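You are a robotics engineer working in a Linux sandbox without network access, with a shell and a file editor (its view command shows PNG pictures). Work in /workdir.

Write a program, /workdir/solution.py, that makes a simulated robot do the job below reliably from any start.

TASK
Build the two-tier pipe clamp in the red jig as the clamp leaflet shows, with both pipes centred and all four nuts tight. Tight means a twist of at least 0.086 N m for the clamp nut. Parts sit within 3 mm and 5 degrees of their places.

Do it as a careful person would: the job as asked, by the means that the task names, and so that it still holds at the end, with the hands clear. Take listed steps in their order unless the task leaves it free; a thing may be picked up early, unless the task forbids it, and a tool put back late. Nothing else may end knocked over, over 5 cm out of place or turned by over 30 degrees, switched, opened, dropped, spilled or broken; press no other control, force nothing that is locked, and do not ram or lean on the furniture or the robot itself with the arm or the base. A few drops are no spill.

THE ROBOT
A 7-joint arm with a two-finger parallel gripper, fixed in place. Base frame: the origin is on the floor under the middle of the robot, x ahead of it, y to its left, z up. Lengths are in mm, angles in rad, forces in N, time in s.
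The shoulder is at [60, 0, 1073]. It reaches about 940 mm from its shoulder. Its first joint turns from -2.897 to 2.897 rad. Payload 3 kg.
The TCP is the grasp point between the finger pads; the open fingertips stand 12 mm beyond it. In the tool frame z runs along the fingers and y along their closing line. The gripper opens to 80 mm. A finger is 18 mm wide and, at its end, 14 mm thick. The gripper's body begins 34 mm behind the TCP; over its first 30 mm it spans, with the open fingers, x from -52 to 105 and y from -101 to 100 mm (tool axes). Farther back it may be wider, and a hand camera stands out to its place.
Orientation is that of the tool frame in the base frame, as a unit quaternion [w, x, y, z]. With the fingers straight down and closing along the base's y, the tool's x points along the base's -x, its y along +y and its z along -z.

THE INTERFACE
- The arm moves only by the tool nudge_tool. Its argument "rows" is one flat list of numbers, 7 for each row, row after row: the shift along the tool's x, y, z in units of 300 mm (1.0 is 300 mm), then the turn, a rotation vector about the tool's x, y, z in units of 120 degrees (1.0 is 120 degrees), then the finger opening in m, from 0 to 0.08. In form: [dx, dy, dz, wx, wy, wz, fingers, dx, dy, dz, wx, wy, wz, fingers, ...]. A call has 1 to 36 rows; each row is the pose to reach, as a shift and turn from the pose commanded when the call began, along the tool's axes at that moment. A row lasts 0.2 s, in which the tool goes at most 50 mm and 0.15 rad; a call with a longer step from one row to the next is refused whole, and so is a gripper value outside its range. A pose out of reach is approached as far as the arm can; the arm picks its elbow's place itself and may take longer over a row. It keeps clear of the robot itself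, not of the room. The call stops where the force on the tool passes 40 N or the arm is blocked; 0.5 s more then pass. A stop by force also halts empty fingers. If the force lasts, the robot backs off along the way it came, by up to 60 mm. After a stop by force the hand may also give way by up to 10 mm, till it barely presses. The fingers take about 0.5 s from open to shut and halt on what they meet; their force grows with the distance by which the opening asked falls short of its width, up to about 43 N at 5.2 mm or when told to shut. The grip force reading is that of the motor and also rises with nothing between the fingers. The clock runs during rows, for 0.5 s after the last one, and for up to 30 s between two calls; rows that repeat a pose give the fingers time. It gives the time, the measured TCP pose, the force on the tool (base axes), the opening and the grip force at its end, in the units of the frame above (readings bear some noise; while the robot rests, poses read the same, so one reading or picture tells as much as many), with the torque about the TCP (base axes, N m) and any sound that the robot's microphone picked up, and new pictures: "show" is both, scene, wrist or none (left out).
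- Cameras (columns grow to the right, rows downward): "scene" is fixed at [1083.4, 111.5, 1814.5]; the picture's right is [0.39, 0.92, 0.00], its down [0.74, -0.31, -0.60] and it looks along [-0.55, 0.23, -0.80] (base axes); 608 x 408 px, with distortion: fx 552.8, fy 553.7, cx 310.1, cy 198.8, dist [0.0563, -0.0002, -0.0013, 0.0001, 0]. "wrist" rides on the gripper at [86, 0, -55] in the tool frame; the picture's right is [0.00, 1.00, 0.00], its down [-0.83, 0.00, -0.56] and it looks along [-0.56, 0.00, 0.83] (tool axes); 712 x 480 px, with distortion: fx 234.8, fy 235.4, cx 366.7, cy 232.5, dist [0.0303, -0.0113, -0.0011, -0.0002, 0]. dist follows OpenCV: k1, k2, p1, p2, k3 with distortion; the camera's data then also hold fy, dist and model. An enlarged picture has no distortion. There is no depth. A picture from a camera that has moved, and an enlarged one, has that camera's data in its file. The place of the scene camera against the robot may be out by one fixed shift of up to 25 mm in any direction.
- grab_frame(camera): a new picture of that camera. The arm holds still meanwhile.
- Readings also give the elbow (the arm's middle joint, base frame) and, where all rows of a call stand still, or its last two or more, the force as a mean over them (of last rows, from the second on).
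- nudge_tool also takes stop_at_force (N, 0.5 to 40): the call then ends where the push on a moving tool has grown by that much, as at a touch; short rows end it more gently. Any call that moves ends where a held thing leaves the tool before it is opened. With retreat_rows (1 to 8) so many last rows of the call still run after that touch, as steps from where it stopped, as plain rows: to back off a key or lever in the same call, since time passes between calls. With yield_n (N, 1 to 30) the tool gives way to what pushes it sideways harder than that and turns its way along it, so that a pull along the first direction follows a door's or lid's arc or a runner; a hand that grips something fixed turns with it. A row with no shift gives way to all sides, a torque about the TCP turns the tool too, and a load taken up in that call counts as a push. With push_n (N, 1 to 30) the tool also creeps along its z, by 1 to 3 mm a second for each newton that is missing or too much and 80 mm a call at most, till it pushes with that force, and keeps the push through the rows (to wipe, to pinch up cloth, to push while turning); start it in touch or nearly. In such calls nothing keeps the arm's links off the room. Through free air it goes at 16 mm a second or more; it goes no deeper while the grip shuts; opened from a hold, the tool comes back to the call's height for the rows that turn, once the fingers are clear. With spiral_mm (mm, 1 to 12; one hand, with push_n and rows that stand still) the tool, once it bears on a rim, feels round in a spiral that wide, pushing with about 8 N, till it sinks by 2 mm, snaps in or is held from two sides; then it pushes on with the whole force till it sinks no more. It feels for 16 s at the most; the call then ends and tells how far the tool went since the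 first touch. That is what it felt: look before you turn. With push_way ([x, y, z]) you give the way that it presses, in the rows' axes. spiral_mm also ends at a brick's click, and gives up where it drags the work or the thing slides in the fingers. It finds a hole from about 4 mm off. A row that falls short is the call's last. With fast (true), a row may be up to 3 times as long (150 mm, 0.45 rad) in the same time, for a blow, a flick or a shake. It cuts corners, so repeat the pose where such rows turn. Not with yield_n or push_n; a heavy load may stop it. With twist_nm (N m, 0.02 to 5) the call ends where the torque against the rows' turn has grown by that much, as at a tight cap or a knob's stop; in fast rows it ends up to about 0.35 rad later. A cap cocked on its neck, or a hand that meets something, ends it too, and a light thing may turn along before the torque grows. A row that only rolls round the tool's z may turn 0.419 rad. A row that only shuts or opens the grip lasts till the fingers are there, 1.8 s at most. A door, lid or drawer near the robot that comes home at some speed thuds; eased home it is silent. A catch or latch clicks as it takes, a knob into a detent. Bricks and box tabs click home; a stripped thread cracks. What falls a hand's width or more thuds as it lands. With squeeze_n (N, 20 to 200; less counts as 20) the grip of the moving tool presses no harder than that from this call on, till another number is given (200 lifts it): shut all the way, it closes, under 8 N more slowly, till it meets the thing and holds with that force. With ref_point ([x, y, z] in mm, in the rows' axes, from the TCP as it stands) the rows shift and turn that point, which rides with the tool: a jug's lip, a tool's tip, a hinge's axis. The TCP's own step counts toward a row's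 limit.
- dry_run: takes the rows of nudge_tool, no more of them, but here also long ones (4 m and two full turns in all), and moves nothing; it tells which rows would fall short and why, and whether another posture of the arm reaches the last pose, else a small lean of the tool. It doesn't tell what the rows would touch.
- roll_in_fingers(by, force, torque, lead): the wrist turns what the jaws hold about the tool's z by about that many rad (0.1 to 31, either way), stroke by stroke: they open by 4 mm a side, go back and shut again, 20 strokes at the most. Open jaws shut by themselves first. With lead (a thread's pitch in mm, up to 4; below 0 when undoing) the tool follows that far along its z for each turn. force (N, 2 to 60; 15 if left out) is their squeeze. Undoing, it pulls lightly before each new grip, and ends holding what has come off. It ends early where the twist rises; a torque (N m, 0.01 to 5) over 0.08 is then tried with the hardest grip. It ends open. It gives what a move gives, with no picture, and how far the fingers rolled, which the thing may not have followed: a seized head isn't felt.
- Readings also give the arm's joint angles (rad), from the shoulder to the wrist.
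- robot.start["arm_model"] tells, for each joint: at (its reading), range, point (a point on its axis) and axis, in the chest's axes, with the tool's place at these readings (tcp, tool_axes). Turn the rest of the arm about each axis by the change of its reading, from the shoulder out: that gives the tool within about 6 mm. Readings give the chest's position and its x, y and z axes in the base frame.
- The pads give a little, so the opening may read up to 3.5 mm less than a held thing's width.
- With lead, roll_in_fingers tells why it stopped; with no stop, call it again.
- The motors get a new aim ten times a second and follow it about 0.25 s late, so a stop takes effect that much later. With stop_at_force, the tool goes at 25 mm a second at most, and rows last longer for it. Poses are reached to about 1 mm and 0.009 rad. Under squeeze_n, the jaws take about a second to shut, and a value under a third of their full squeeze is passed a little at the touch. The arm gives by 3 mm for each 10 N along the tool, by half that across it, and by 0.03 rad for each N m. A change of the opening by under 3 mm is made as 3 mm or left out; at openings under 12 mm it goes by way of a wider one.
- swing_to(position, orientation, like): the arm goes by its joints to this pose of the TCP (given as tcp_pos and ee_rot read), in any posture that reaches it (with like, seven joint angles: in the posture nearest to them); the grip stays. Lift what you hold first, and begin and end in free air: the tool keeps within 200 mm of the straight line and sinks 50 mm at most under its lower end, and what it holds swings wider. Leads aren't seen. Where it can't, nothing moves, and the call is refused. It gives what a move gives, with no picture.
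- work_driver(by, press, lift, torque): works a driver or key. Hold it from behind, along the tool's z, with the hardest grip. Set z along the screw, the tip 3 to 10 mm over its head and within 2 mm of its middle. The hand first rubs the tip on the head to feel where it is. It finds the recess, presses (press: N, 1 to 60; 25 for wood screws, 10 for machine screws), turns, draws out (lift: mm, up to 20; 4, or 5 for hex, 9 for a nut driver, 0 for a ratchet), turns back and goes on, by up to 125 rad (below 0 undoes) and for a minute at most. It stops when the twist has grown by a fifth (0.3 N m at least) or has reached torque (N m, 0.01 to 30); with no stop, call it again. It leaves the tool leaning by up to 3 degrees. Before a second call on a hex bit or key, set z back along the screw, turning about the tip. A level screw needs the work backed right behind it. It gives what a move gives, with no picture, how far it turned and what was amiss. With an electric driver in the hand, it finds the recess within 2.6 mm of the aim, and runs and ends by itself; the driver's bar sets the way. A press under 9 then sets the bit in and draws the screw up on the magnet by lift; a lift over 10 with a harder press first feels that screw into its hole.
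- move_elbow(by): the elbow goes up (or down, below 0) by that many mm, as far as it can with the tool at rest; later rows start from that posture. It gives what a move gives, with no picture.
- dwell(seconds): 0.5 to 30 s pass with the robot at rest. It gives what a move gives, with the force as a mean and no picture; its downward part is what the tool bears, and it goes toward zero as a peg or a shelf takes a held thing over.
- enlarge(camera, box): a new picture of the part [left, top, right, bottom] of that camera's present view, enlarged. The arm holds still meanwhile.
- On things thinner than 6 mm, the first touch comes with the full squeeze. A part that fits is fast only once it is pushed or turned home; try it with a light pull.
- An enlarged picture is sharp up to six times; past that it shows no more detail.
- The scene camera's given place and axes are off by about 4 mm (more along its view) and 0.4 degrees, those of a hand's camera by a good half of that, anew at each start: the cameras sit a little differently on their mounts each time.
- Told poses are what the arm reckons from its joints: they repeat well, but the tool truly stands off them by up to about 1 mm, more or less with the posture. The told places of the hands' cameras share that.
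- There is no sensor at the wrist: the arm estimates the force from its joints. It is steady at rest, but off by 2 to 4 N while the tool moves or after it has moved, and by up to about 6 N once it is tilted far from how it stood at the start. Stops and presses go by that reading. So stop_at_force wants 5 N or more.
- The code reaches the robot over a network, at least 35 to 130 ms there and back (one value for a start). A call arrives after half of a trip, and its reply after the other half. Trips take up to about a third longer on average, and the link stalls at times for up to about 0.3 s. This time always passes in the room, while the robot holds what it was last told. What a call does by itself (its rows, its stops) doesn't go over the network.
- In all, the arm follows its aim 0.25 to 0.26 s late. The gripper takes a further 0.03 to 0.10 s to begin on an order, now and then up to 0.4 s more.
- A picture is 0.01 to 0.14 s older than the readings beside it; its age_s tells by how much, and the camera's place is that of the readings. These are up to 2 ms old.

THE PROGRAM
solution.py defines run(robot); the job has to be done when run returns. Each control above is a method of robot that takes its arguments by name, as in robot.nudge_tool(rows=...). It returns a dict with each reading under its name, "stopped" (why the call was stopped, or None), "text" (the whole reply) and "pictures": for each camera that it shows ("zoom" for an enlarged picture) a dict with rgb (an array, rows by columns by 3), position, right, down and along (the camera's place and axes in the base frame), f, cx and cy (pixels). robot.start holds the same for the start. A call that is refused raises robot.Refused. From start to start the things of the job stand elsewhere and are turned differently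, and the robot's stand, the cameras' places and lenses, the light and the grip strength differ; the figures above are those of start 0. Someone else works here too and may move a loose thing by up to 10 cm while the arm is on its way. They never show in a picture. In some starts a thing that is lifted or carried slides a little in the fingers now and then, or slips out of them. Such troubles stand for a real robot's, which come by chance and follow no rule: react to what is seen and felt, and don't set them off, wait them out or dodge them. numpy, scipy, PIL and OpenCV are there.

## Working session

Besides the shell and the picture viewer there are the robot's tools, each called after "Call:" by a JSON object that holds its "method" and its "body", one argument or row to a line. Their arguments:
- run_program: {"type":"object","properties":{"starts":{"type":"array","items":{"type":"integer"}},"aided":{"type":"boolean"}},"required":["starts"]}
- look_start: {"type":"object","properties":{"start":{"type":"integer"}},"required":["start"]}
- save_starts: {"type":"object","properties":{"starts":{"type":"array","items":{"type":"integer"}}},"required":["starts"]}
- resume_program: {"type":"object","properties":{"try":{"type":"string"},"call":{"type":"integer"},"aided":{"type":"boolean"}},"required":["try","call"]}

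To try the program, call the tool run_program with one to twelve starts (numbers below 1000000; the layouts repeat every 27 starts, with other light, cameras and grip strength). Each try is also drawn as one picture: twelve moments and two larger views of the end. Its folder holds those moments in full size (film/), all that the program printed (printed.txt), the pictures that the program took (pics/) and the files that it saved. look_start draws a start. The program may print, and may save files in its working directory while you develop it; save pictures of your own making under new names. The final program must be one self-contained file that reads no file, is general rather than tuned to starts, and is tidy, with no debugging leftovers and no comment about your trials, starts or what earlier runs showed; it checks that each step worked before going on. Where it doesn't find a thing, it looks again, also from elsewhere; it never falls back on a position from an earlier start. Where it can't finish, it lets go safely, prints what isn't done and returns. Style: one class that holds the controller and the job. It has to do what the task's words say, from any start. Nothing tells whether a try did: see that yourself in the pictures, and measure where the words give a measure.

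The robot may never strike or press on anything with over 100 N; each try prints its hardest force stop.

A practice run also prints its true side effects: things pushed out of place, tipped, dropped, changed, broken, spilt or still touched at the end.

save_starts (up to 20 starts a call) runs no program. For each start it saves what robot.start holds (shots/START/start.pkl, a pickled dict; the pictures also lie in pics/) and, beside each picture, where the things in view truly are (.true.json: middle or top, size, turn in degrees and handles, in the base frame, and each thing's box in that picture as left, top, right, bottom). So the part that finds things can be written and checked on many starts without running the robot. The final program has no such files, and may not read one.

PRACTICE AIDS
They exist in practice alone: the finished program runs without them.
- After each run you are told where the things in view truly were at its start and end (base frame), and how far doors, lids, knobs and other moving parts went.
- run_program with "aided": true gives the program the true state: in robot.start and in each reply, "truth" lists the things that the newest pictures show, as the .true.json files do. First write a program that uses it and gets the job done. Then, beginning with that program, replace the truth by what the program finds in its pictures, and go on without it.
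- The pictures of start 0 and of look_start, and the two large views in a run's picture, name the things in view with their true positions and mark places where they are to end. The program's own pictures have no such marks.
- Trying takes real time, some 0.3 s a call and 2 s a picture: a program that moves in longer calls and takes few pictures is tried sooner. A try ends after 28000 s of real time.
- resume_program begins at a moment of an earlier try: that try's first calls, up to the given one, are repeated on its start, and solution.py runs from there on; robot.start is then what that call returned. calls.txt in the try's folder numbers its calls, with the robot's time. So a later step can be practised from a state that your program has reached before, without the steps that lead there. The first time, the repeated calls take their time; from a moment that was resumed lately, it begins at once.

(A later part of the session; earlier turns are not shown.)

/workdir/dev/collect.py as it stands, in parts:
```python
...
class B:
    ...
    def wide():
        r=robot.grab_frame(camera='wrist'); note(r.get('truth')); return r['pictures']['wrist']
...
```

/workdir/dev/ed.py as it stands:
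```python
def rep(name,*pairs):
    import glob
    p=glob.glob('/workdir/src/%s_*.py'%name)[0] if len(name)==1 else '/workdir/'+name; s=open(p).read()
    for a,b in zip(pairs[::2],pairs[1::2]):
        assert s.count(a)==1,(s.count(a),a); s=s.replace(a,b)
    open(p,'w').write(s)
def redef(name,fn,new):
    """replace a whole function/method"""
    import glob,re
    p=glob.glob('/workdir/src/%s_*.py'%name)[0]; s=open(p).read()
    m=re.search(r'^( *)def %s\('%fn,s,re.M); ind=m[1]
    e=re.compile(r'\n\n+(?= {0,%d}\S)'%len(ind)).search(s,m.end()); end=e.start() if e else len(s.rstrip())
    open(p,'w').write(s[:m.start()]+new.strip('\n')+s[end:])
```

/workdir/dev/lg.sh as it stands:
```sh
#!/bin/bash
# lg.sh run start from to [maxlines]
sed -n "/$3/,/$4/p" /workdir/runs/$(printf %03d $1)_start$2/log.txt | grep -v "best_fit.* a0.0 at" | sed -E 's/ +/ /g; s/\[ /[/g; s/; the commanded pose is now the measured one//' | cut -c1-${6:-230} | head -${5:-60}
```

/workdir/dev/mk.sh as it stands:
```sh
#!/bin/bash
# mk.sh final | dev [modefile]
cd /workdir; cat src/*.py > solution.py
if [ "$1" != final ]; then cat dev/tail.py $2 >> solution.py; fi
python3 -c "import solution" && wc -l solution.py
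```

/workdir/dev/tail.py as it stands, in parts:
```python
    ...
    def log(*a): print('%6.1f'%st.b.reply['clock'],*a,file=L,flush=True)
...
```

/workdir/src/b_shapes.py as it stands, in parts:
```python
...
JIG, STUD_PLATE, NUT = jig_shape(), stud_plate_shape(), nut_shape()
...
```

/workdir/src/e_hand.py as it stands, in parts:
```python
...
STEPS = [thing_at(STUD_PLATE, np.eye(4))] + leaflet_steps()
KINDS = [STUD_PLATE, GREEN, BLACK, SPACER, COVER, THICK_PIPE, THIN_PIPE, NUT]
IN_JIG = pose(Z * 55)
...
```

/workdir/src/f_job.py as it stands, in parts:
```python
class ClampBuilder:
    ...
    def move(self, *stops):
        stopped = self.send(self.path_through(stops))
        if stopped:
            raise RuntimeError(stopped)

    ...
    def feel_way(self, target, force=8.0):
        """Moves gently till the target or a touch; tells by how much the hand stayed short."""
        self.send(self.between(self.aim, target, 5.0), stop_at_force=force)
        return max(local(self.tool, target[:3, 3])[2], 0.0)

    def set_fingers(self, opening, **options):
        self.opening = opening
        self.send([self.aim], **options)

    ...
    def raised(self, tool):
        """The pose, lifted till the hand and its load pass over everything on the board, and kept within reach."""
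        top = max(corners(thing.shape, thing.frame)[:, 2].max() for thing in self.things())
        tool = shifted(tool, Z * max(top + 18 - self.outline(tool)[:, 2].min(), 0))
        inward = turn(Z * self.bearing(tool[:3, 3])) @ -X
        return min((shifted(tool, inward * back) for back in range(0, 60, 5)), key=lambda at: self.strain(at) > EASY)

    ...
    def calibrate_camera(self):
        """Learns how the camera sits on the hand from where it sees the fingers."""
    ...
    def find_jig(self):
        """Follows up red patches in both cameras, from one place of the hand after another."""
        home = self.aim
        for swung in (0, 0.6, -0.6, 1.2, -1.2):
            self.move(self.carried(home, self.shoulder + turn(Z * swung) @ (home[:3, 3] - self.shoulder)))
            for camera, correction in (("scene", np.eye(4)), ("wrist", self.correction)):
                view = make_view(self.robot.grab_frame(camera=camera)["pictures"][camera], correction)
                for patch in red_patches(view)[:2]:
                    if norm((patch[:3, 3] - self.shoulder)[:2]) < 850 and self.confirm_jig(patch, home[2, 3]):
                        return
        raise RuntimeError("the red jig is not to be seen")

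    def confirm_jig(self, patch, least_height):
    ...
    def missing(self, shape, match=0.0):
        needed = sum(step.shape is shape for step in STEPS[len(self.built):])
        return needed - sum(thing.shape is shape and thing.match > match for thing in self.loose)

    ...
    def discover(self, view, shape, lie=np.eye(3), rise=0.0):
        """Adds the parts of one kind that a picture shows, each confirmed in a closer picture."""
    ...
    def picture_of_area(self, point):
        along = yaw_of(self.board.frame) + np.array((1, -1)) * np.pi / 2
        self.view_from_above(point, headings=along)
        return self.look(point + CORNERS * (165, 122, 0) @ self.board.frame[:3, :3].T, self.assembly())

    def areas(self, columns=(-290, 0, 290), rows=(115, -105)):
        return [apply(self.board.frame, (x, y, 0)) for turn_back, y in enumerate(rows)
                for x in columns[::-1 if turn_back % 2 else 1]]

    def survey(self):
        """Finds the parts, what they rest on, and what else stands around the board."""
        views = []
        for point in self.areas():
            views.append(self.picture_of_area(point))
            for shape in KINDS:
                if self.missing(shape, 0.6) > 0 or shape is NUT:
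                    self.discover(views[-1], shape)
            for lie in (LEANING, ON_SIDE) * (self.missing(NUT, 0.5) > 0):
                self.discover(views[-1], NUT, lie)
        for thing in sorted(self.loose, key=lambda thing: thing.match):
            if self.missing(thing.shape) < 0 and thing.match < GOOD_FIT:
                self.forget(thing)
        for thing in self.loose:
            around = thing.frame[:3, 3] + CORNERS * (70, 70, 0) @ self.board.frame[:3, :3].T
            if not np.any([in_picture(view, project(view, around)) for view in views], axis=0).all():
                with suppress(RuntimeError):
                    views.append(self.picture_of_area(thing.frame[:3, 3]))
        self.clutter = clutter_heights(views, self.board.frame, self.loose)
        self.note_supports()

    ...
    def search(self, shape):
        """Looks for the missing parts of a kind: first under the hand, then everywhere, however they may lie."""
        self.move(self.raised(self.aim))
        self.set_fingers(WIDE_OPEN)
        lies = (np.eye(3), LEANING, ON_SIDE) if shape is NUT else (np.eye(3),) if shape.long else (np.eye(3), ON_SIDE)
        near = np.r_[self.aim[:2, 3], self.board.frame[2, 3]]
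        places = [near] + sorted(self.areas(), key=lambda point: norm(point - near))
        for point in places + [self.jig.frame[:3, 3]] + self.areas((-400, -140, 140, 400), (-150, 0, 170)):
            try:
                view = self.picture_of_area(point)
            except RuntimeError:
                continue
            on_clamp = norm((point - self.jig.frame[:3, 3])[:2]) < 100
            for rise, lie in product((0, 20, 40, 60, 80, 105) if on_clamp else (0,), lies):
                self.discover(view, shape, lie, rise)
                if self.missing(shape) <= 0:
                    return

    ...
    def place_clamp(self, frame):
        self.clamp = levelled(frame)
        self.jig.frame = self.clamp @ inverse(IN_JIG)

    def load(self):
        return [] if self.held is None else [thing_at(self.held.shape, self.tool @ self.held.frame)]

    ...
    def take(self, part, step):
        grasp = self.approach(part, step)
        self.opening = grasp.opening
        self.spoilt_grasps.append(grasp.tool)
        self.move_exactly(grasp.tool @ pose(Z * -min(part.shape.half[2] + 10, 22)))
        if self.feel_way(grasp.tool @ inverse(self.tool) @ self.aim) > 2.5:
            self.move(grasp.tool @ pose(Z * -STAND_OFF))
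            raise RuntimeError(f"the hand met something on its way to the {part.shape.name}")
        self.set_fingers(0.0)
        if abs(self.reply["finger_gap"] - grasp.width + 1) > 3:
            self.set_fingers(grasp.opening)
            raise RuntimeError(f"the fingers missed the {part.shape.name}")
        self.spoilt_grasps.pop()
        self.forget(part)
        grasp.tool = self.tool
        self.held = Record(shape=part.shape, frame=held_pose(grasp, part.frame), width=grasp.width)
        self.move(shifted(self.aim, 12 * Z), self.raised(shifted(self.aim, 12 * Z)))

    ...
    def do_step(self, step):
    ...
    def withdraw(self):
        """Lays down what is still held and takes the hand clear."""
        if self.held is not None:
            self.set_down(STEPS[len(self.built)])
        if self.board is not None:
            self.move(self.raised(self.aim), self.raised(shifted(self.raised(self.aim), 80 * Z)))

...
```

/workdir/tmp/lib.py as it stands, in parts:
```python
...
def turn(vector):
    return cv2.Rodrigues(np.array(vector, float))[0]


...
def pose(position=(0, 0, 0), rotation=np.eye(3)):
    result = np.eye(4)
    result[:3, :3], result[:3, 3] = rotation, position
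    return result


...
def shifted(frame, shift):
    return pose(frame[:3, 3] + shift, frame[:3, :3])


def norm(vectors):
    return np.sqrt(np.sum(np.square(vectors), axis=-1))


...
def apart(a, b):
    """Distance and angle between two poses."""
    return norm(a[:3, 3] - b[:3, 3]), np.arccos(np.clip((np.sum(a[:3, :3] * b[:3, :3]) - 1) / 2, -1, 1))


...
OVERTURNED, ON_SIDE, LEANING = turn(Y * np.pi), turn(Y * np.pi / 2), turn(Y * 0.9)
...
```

```bash
cd /workdir && dev/lg.sh 19 72 "DONE 10" "DONE 11" 22 220; echo; dev/lg.sh 19 57 "DONE 10" "DONE 11" 22 220; echo; dev/lg.sh 21 106 "DONE 10" "lowered" 22 220; python3 -c "
import pickle
for n in (3,18,25,11):
  d=pickle.load(open('shots/%d/start.pkl'%n,'rb')); print(d['chest position'],d['arm_model']['point'][0])"
```

```text
 338.1 DONE 10 black half shell cpu 1.7 real 719
 338.1 grasp thin pipe [190. 109.3 12.9] y-0.1 t0.0 grip [24.3 8.2 23.1] y15.1 t150.5 w 18 awk 12.4 strain 1.6 lean 0.51 cost 35.6 wt 1.6 cpu 4.9
 351.6 v119 settle thin pipe m0.83 d [-0.5 -0.4 -0.5] a0.1 at [568.8 715. 756.7] y-1.5 t0.0
 351.6 v119 best_fit thin pipe m0.84 d [0.8 -0.1 -1.2] a0.1 at [568.7 715. 756.7] y-1.5 t0.0
 351.6 grasp thin pipe [189.5 108.8 12.4] y-0.1 t0.0 grip [24.1 8.5 23.4] y15.7 t150.4 w 18 awk 12.8 strain 1.6 lean 0.52 cost 34.5 wt 1.6 cpu 5.0
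 351.6 call nudge_tool {} -> stopped in row 1: the arm was blocked; the commanded pose is now the m t 358.4 tcp [527.3, 709.1, 783.3] F [-1.2, 0.3, -0.7] T [-0.04, -0.05, -0.08] gap 27.8 q7 -1.916
 358.4 SETBACK RuntimeError('stopped in row 1: the arm was blocked')
 360.2 grasp thin pipe [189.5 108.8 12.4] y-0.1 t0.0 grip [25.9 4.2 23.2] y7.5 t153.4 w 18 awk 19.6 strain 1.6 lean 0.46 cost 42.7 wt 1.4 cpu 5.1
 367.9 v120 settle thin pipe m0.80 d [0.1 0.2 -0. ] a0.1 at [568.8 715.1 756.7] y-1.4 t0.0
 367.9 v120 best_fit thin pipe m0.80 d [0. 0.3 -1.1] a0.1 at [568.8 715.1 756.7] y-1.4 t0.0
 367.9 grasp thin pipe [189.5 109. 12.4] y-0.1 t0.0 grip [25.9 4.6 23.2] y8.2 t153.3 w 18 awk 17.3 strain 1.6 lean 0.47 cost 40.0 wt 1.4 cpu 5.2
 378.5 felt short 0.9 F [-0.4, -0.5, 3.2]
 381.3 taken gap 17.0 q [0.9 1.1 0.1 0.9 -0.5 0.8 -1.9]
 381.3 v121 fit thin pipe m0.83 d [-0. 0.6 1.2] a1.6 at [26.5 0.6 25.8] y1.0 t152.3
 381.3 set down [-196. -56. 14.5] y30.0 t0.0 cpu 0.0
 386.3 felt short 1.3 F [-1.1, -1.4, 0.3]
 387.3 SETBACK RuntimeError('the thin pipe could not be fitted as it was held')
 389.3 grasp thin pipe [-196. -55. 13.5] y30.0 t0.0 grip [12. 0. 6.] y-0.0 t180.0 w 18 awk 0.6 strain 0.0 lean 0.00 cost 2.2 wt 1.5 cpu 0.2
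 392.1 v122 settle thin pipe m0.78 d [0.6 -4.6 -0.8] a0.1 at [180.1 555.7 757. ] y28.7 t0.0
 392.1 v122 best_fit thin pipe m0.78 d [-1.3 -1.1 -0.7] a0.1 at [180.1 555.7 757.1] y28.7 t0.0
 392.1 grasp thin pipe [-195.3 -59.6 12.7] y30.0 t0.0 grip [12. -0. 6.] y0.0 t180.0 w 18 awk 0.6 strain 0.0 lean 0.00 cost 1.8 wt 1.5 cpu 0.2
 397.6 felt short 0.9 F [-2.0, 0.9, -0.7]

 322.3 DONE 10 black half shell cpu 2.0 real 735
 322.3 grasp thin pipe [188.8 111.8 13.1] y0.0 t0.0 grip [24.7 2. 25.5] y3.8 t148.5 w 18 awk 7.1 strain 1.6 lean 0.55 cost 27.5 wt 1.3 cpu 5.5
 336.4 v115 settle thin pipe m0.85 d [0.1 -0.1 -1.3] a0.0 at [428.1 778.3 755.4] y5.6 t0.0
 336.4 grasp thin pipe [188.8 111.7 11.9] y0.0 t0.0 grip [23.6 2.5 26. ] y4.9 t147.6 w 18 awk 7.4 strain 1.6 lean 0.57 cost 26.5 wt 1.3 cpu 4.7
 336.4 call nudge_tool {} -> stopped in row 1: the arm was blocked (forearm on something outside); t 342.8 tcp [383.8, 770.7, 784.3] F [0.8, 1.1, 0.2] T [-0.19, 0.01, 0.0] gap 27.8 q7 -1.641
 342.8 SETBACK RuntimeError('stopped in row 1: the arm was blocked (forearm on something outside)')
 344.6 grasp thin pipe [188.8 111.7 11.9] y0.0 t0.0 grip [23.8 2.6 25.7] y4.9 t148.3 w 18 awk 7.4 strain 1.6 lean 0.55 cost 34.5 wt 1.3 cpu 4.8
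 351.8 v116 settle thin pipe m0.85 d [-0. -0. 0.6] a0.0 at [428.1 778.3 756.1] y5.6 t0.0
 351.8 grasp thin pipe [188.8 111.7 12.5] y0.1 t0.0 grip [25.8 3.6 21.6] y6.5 t155.1 w 18 awk 11.2 strain 1.6 lean 0.44 cost 31.2 wt 1.4 cpu 5.2
 362.6 felt short 0.9 F [-0.8, 0.2, 1.7]
 365.1 taken gap 17.4 q [1.1 1.1 0.1 0.9 -0.5 0.9 -1.9]
 365.1 v117 fit thin pipe m0.73 d [-0.9 -0.4 1.1] a0.2 at [26.2 -0.4 23.2] y-0.2 t151.5
 365.1 set down [-196. -42. 14.5] y30.0 t0.0 cpu 0.0
 370.0 felt short 1.8 F [-1.3, -0.7, -1.0]
 371.0 SETBACK RuntimeError('the thin pipe could not be fitted as it was held')
 373.0 grasp thin pipe [-196.8 -41.2 13.5] y29.8 t0.0 grip [12. 0. 6.] y-0.0 t180.0 w 18 awk 0.6 strain 0.0 lean 0.00 cost 2.2 wt 1.4 cpu 0.2
 375.9 v118 settle thin pipe m0.74 d [0.8 0. -0.5] a0.0 at [59.9 588.8 756.6] y35.4 t0.0
 375.9 grasp thin pipe [-196. -41.2 13. ] y29.8 t0.0 grip [12. 0. 6.] y0.0 t180.0 w 18 awk 0.6 strain 0.0 lean 0.00 cost 1.7 wt 1.4 cpu 0.2
 381.2 felt short 1.8 F [-0.8, 0.0, 1.3]
 383.5 taken gap 17.4 q [1.2 0.4 0.4 2.1 -0.2 0.7 -2. ]
 383.5 v119 fit thin pipe m0.83 d [0.9 -0.2 -1. ] a0.1 at [12.7 -0.2 5.6] y0.0 t179.9
 385.7 v120 fit thin pipe m0.74 d [1.2 0.2 -0.2] a0.1 at [13.9 0. 5.4] y0.0 t179.8

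 326.0 DONE 10 black half shell cpu 1.9 real 726
 326.0 grasp thin pipe [196.7 114.7 12.9] y-2.0 t0.0 grip [5.7 0. 10.1] y0.0 t166.6 w 18 awk 8.5 strain 1.4 lean 0.23 cost 12.4 wt 1.3 cpu 5.7
 335.5 v107 settle thin pipe m0.67 d [0.3 -0.7 -0.7] a0.1 at [440.5 737.2 756.9] y6.0 t0.0
 335.5 v107 best_fit thin pipe m0.69 d [-0. -0.7 -1.1] a0.1 at [440.5 737.2 757.1] y6.0 t0.0
 335.5 grasp thin pipe [196.8 113.9 12.4] y-1.9 t0.0 grip [7.5 -0. 11.8] y-0.0 t159.1 w 18 awk 3.0 strain 1.4 lean 0.37 cost 5.3 wt 1.4 cpu 6.2
 347.1 felt short 0.5 F [-0.7, 1.6, -0.2]
 350.0 taken gap 17.3 q [1. 1.1 0.4 0.9 -0.7 1.1 -1.8]
 350.0 v108 fit thin pipe m0.83 d [0.6 -0.3 0.1] a0.8 at [8.2 -0.3 12.8] y0.4 t158.4
 352.2 v109 fit thin pipe m0.63 d [0.4 0.5 -0.2] a0.9 at [8.1 0.2 12.4] y0.2 t159.3
 352.2 v110 fit stud plate m0.75 d [0.4 -0.3 0.2] a0.1 at [262.6 608.5 815.4] y6.1 t0.1
 357.7 felt short 0.2 F [1.5, -0.2, -0.8]
 357.7 lowered [-1. 0.5 -0.3] y0.0 t0.2 fall 0.0 F [1.5, -0.2, -0.8]
[-0.1, -0.0, 1073.1] [60.0, 0.0, 0.0]
[-0.1, -0.1, 1073.0] [60.0, 0.0, 0.0]
[0.2, 0.2, 1073.1] [60.0, 0.0, 0.0]
[0.1, 0.1, 1072.8] [60.0, 0.0, 0.0]
```

```bash
cd /workdir && for f in runs/01[5-9]_*/log.txt runs/021_*/log.txt; do grep -B6 -A14 "SETBACK.*\(left the\)" $f | grep "grasp \|taken\|left the tool\|SOUND" | grep -v SETBACK | sed -E 's/ +/ /g; s/grip.*//; s/call nudge_tool//; s/F \[.*//; s/ q \[.*//' | cut -c1-150 | sed "s|^|$(echo $f | cut -c6-17) |"; done | head -100
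```

```text
017_start12/  123.9 grasp thick pipe [ 2.9 -113.4 15.7] y0.0 t0.0 
017_start12/  127.9 grasp thick pipe [ 2.7 -112.9 16.1] y0.1 t0.0 
017_start12/  132.2  {} -> stopped in row 4: the held thing left the tool; the commanded pose is now the measured one t 133.6 tcp [230.1, 498.3, 897.8] 
017_start12/  139.7 grasp thick pipe [ 1.7 -113.8 15.8] y0.8 t0.0 
017_start12/  146.9 grasp thick pipe [ 1.3 -113.1 15.7] y0.8 t0.0 
017_start12/  153.5  {} -> stopped in row 4: the held thing left the tool; the commanded pose is now the measured one t 154.9 tcp [251.6, 497.8, 893.2] 
017_start12/  160.8 grasp thick pipe [ 1.8 -112.9 15.8] y0.7 t0.0 
017_start12/  167.1 grasp thick pipe [ 1.4 -112.6 15.9] y0.7 t0.0 
017_start12/  174.9 taken gap 24.3
017_start13/  84.7 grasp green half shell [-138.7 -131.1 14.4] y132.7 t0.0 
017_start13/  89.0 grasp green half shell [-138.8 -130.5 14.1] y132.8 t0.0 
017_start13/  95.5  {} -> stopped in row 4: the held thing left the tool; the commanded pose is now the measured one t 97.1 tcp [226.1, 568.9, 896.4] 
017_start13/  101.7 grasp green half shell [-137.6 -130.3 14.7] y135.0 t0.0 
017_start13/  105.8 grasp green half shell [-137.5 -130.2 14.2] y135.0 t0.0 
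017_start13/  113.5 taken gap 69.5
019_start64/  89.9 grasp green half shell [-133.3 -111.5 14.4] y-179.9 t0.0 
019_start64/  94.2 grasp green half shell [-133.7 -112. 14.2] y-180.0 t0.0 
019_start64/  100.6  {} -> stopped in row 4: the held thing left the tool; the commanded pose is t 102.0 tcp [157.2, 531.8, 896.9] 
019_start64/  100.6 SOUND ['heard: thud']
019_start64/  108.9 grasp green half shell [-136. -114.2 14.4] y179.3 t0.0 
019_start64/  114.2 grasp green half shell [-135.7 -113.1 14.4] y179.4 t0.0 
019_start64/  122.4 taken gap 69.2
019_start64/  374.9 grasp black half shell [-134.2 97.1 12.3] y0.2 t180.0 
019_start64/  378.5 grasp black half shell [-134.2 98.1 12.1] y0.1 t180.0 
019_start64/  385.0  {} -> stopped in row 4: the held thing left the tool; the commanded pose is t 386.5 tcp [294.4, 690.9, 896.4] 
019_start64/  393.3 grasp black half shell [-133.9 95.3 13.1] y-3.7 t180.0 
019_start64/  400.2 grasp black half shell [-133.9 96.4 12.3] y-3.7 t180.0 
019_start64/  405.9 taken gap 69.2
019_start72/  242.8 grasp gold spacer plate [ 194.3 -110.9 13.5] y0.1 t0.0 
019_start72/  247.1 grasp gold spacer plate [ 194.4 -111.7 14.3] y-0.1 t0.0 
019_start72/  253.7  {} -> stopped in row 4: the held thing left the tool; the commanded pose is t 255.1 tcp [567.5, 494.7, 888.1] 
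019_start72/  261.9 grasp gold spacer plate [ 194.7 -111. 13.5] y0.5 t0.0 
019_start72/  267.8 grasp gold spacer plate [ 195.1 -111.7 14.2] y0.4 t0.0 
019_start72/  276.4 taken gap 69.6
019_start72/  472.0 grasp silver cover plate [194.6 -11.2 16.4] y0.0 t0.0 
019_start72/  475.8 grasp silver cover plate [194.3 -11.2 15.7] y0.0 t0.0 
019_start72/  482.3  {} -> stopped in row 4: the held thing left the tool; the commanded pose is t 483.9 tcp [570.8, 595.5, 887.4] 
019_start72/  490.9 grasp silver cover plate [193.1 -11. 16.5] y177.6 t0.0 
019_start72/  496.3 grasp silver cover plate [192.9 -10.8 15.7] y177.5 t0.0 
019_start72/  503.7 taken gap 69.8
021_start106  386.5 grasp black half shell [-187.8 120.2 11.5] y178.0 t180.0 
021_start106  390.8 grasp black half shell [-188.2 118.6 11.9] y177.9 t180.0 
021_start106  397.2  {} -> stopped in row 4: the held thing left the tool; the commanded pose is t 398.8 tcp [58.7, 689.0, 896.5] 
021_start106  405.5 grasp black half shell [-186.2 116. 12.5] y179.0 t180.0 
021_start106  410.7 grasp black half shell [-186.9 116.9 12.1] y179.0 t180.0 
021_start106  418.9 taken gap 69.0
021_start95/  326.6 grasp thin pipe [190.5 110.3 12.6] y-180.0 t0.0 
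021_start95/  329.8 grasp thin pipe [190.8 110.4 12.7] y-180.0 t0.0 
021_start95/  336.5  {} -> stopped in row 4: the held thing left the tool; the commanded pose is t 338.0 tcp [490.5, 534.7, 895.9] 
021_start95/  344.8 grasp thin pipe [187. 109.9 12.9] y-180.0 t0.0 
021_start95/  350.4 grasp thin pipe [187.6 110. 12.9] y-180.0 t0.0 
021_start95/  358.9 taken gap 17.3
021_start95/  415.8 grasp silver cover plate [136.2 -9.7 16.1] y-180.0 t0.0 
021_start95/  419.2 grasp silver cover plate [135.9 -9.7 16. ] y-179.9 t0.0 
021_start95/  425.6  {} -> stopped in row 4: the held thing left the tool; the commanded pose is t 427.2 tcp [445.4, 417.6, 887.7] 
021_start95/  433.9 grasp silver cover plate [135.1 -8.4 16.8] y179.9 t0.0 
021_start95/  439.8 grasp silver cover plate [135.1 -8.3 15.8] y179.9 t0.0 
021_start95/  445.3 taken gap 69.7
021_start96/  115.3 grasp green half shell [ -23.9 -171.5 12. ] y113.0 t14.7 
021_start96/  120.4 grasp green half shell [ -23.8 -172.3 11.7] y113.0 t14.6 
021_start96/  126.6  {} -> stopped in row 4: the held thing left the tool; the commanded pose is t 128.1 tcp [288.9, 385.9, 901.4] 
021_start96/  133.6 grasp green half shell [ -15.3 -179.8 11.1] y112.4 t12.0 
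021_start96/  137.5 grasp green half shell [ -14.8 -180.5 10.4] y112.5 t11.9 
021_start96/  142.9 taken gap 69.4
021_start99/  183.3 grasp thick pipe [ -0.2 -113.6 16.2] y0.1 t0.0 
021_start99/  186.2 grasp thick pipe [ 0.3 -113.8 16.4] y0.1 t0.0 
021_start99/  192.8  {} -> stopped in row 4: the held thing left the tool; the commanded pose is t 194.1 tcp [360.7, 493.9, 882.4] 
021_start99/  200.6 grasp thick pipe [ 0.3 -112.6 15.9] y-0.4 t0.0 
021_start99/  206.6 grasp thick pipe [ 0.8 -112.8 16.5] y-0.3 t0.0 
021_start99/  213.1 taken gap 24.5
021_start99/  347.1 grasp black half shell [-211.2 -19.2 12.6] y21.9 t0.0 
021_start99/  350.5 grasp black half shell [-210.6 -18.9 12.3] y22.0 t0.0 
021_start99/  357.4  {} -> stopped in row 4: the held thing left the tool; the commanded pose is t 359.0 tcp [165.6, 594.6, 897.0] 
021_start99/  365.1 grasp black half shell [-208.3 -17. 13.3] y21.7 t0.0 
021_start99/  369.9 grasp black half shell [-208.2 -16.8 12.9] y21.7 t0.0 
021_start99/  378.0 taken gap 69.1
```

```bash
cd /workdir && python3 - <<'E'
import sys; sys.path.insert(0,'dev')
from ed import *
rep('f','''        if abs(self.reply["finger_gap"] - grasp.width + 1) > 3:
''','''        if not -4 < self.reply["finger_gap"] - grasp.width < 2 + 20 * norm(np.cross(grasp.tool[:3, 1], grasp.across)):
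''',
'''        for point in self.areas():
            views.append(self.picture_of_area(point))
            for shape in KINDS:
                if self.missing(shape, 0.6) > 0 or shape is NUT:
                    self.discover(views[-1], shape)
            for lie in (LEANING, ON_SIDE) * (self.missing(NUT, 0.5) > 0):
                self.discover(views[-1], NUT, lie)
''','''        for _, view in self.tour(self.areas()):
            views.append(view)
            for shape in KINDS:
                if self.missing(shape, 0.6) > 0 or shape is NUT:
                    self.discover(view, shape)
            for lie in (LEANING, ON_SIDE) * (self.missing(NUT, 0.5) > 0):
                self.discover(view, NUT, lie)
''',
'''                with suppress(RuntimeError):
                    views.append(self.picture_of_area(thing.frame[:3, 3]))
''','''                views += [view for _, view in self.tour([thing.frame[:3, 3]])]
''',
'''        for point in places + [self.jig.frame[:3, 3]] + self.areas((-400, -140, 140, 400), (-150, 0, 170)):
            try:
                view = self.picture_of_area(point)
            except RuntimeError:
                continue
''','''        places += [self.jig.frame[:3, 3]] + self.areas((-400, -140, 140, 400), (-150, 0, 170))
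        for point, view in self.tour(places):
''',
'''    def areas(self,''','''    def tour(self, points):
        """A picture of the area round each of the points that the camera can be brought over."""
        for point in points:
            with suppress(RuntimeError):
                yield point, self.picture_of_area(point)

    def areas(self,''',
'''                    if norm((patch[:3, 3] - self.shoulder)[:2]) < 850 and self.confirm_jig(patch, home[2, 3]):
                        return
''','''                    with suppress(RuntimeError):
                        if norm((patch[:3, 3] - self.shoulder)[:2]) < 850 and self.confirm_jig(patch, home[2, 3]):
                            return
''')
E
cat > dev/m_faults.py <<'E'
MAXSET=45
def MODE(b,log):
    rng=np.random.default_rng(int(b.wide.rgb.sum())); B=ClampBuilder; todo=set(); told=[]
    take,hover,choose=b.take,b.hover,b.choose
    def once(k):
        if k in todo: todo.remove(k); log('INJECT',k); told.append('%d%s'%(len(b.built),k)); return True
    def take2(part,step):
        take(part,step)
        if once('drop'):
            z=part.frame[2,3]+rng.uniform(20,50)-(b.aim@b.held.frame)[2,3]
            b.feel_way(shifted(b.aim,(*rng.uniform(-14,14,2),z))); b.set_fingers(80.); b.move(b.raised(b.aim)); b.set_fingers(0.)
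            raise RuntimeError('left the tool')
    def hover2(step):
        if once('stage'): return None
        if once('jig'):
            a=rng.uniform(0,6.3); b.place_clamp(b.clamp@pose(rng.uniform(30,95)*np.array([np.cos(a),np.sin(a),0]),turn(Z*rng.uniform(-.4,.4))))
        return hover(step)
    def choose2(step):
        if once('flip'): b.flip=len(b.built); b.skip=[p for p in b.loose if p.shape is step.shape and p.frame[2,2]>.5]
        if getattr(b,'flip',-1)==len(b.built):
            choose(step); return max((p for p in b.loose if p.shape is step.shape and all(apart(p.frame,q.frame)[0]>10 for q in b.skip)),key=lambda p:p.frame[2,2])
        return choose(step)
    b.take,b.hover,b.choose=take2,hover2,choose2
    b.calibrate_camera(); b.find_jig(); b.place_clamp(b.jig.frame@IN_JIG); b.survey()
    try:
        for i,s in enumerate(STEPS[:15]):
            todo.clear(); r=rng.random()
            if i==0: todo.add(['drop','stage','jig'][int(r*3)])
            elif i in(2,9) and r<.3: todo.add('flip')
            elif r>.85: todo.add('drop')
            elif r>.73: todo.add('stage')
            elif r>.67: todo.add('jig')
            b.do_step(s)
        b.withdraw()
    finally: print(told)
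E
dev/mk.sh dev dev/m_faults.py
```

```text
1684 solution.py
```

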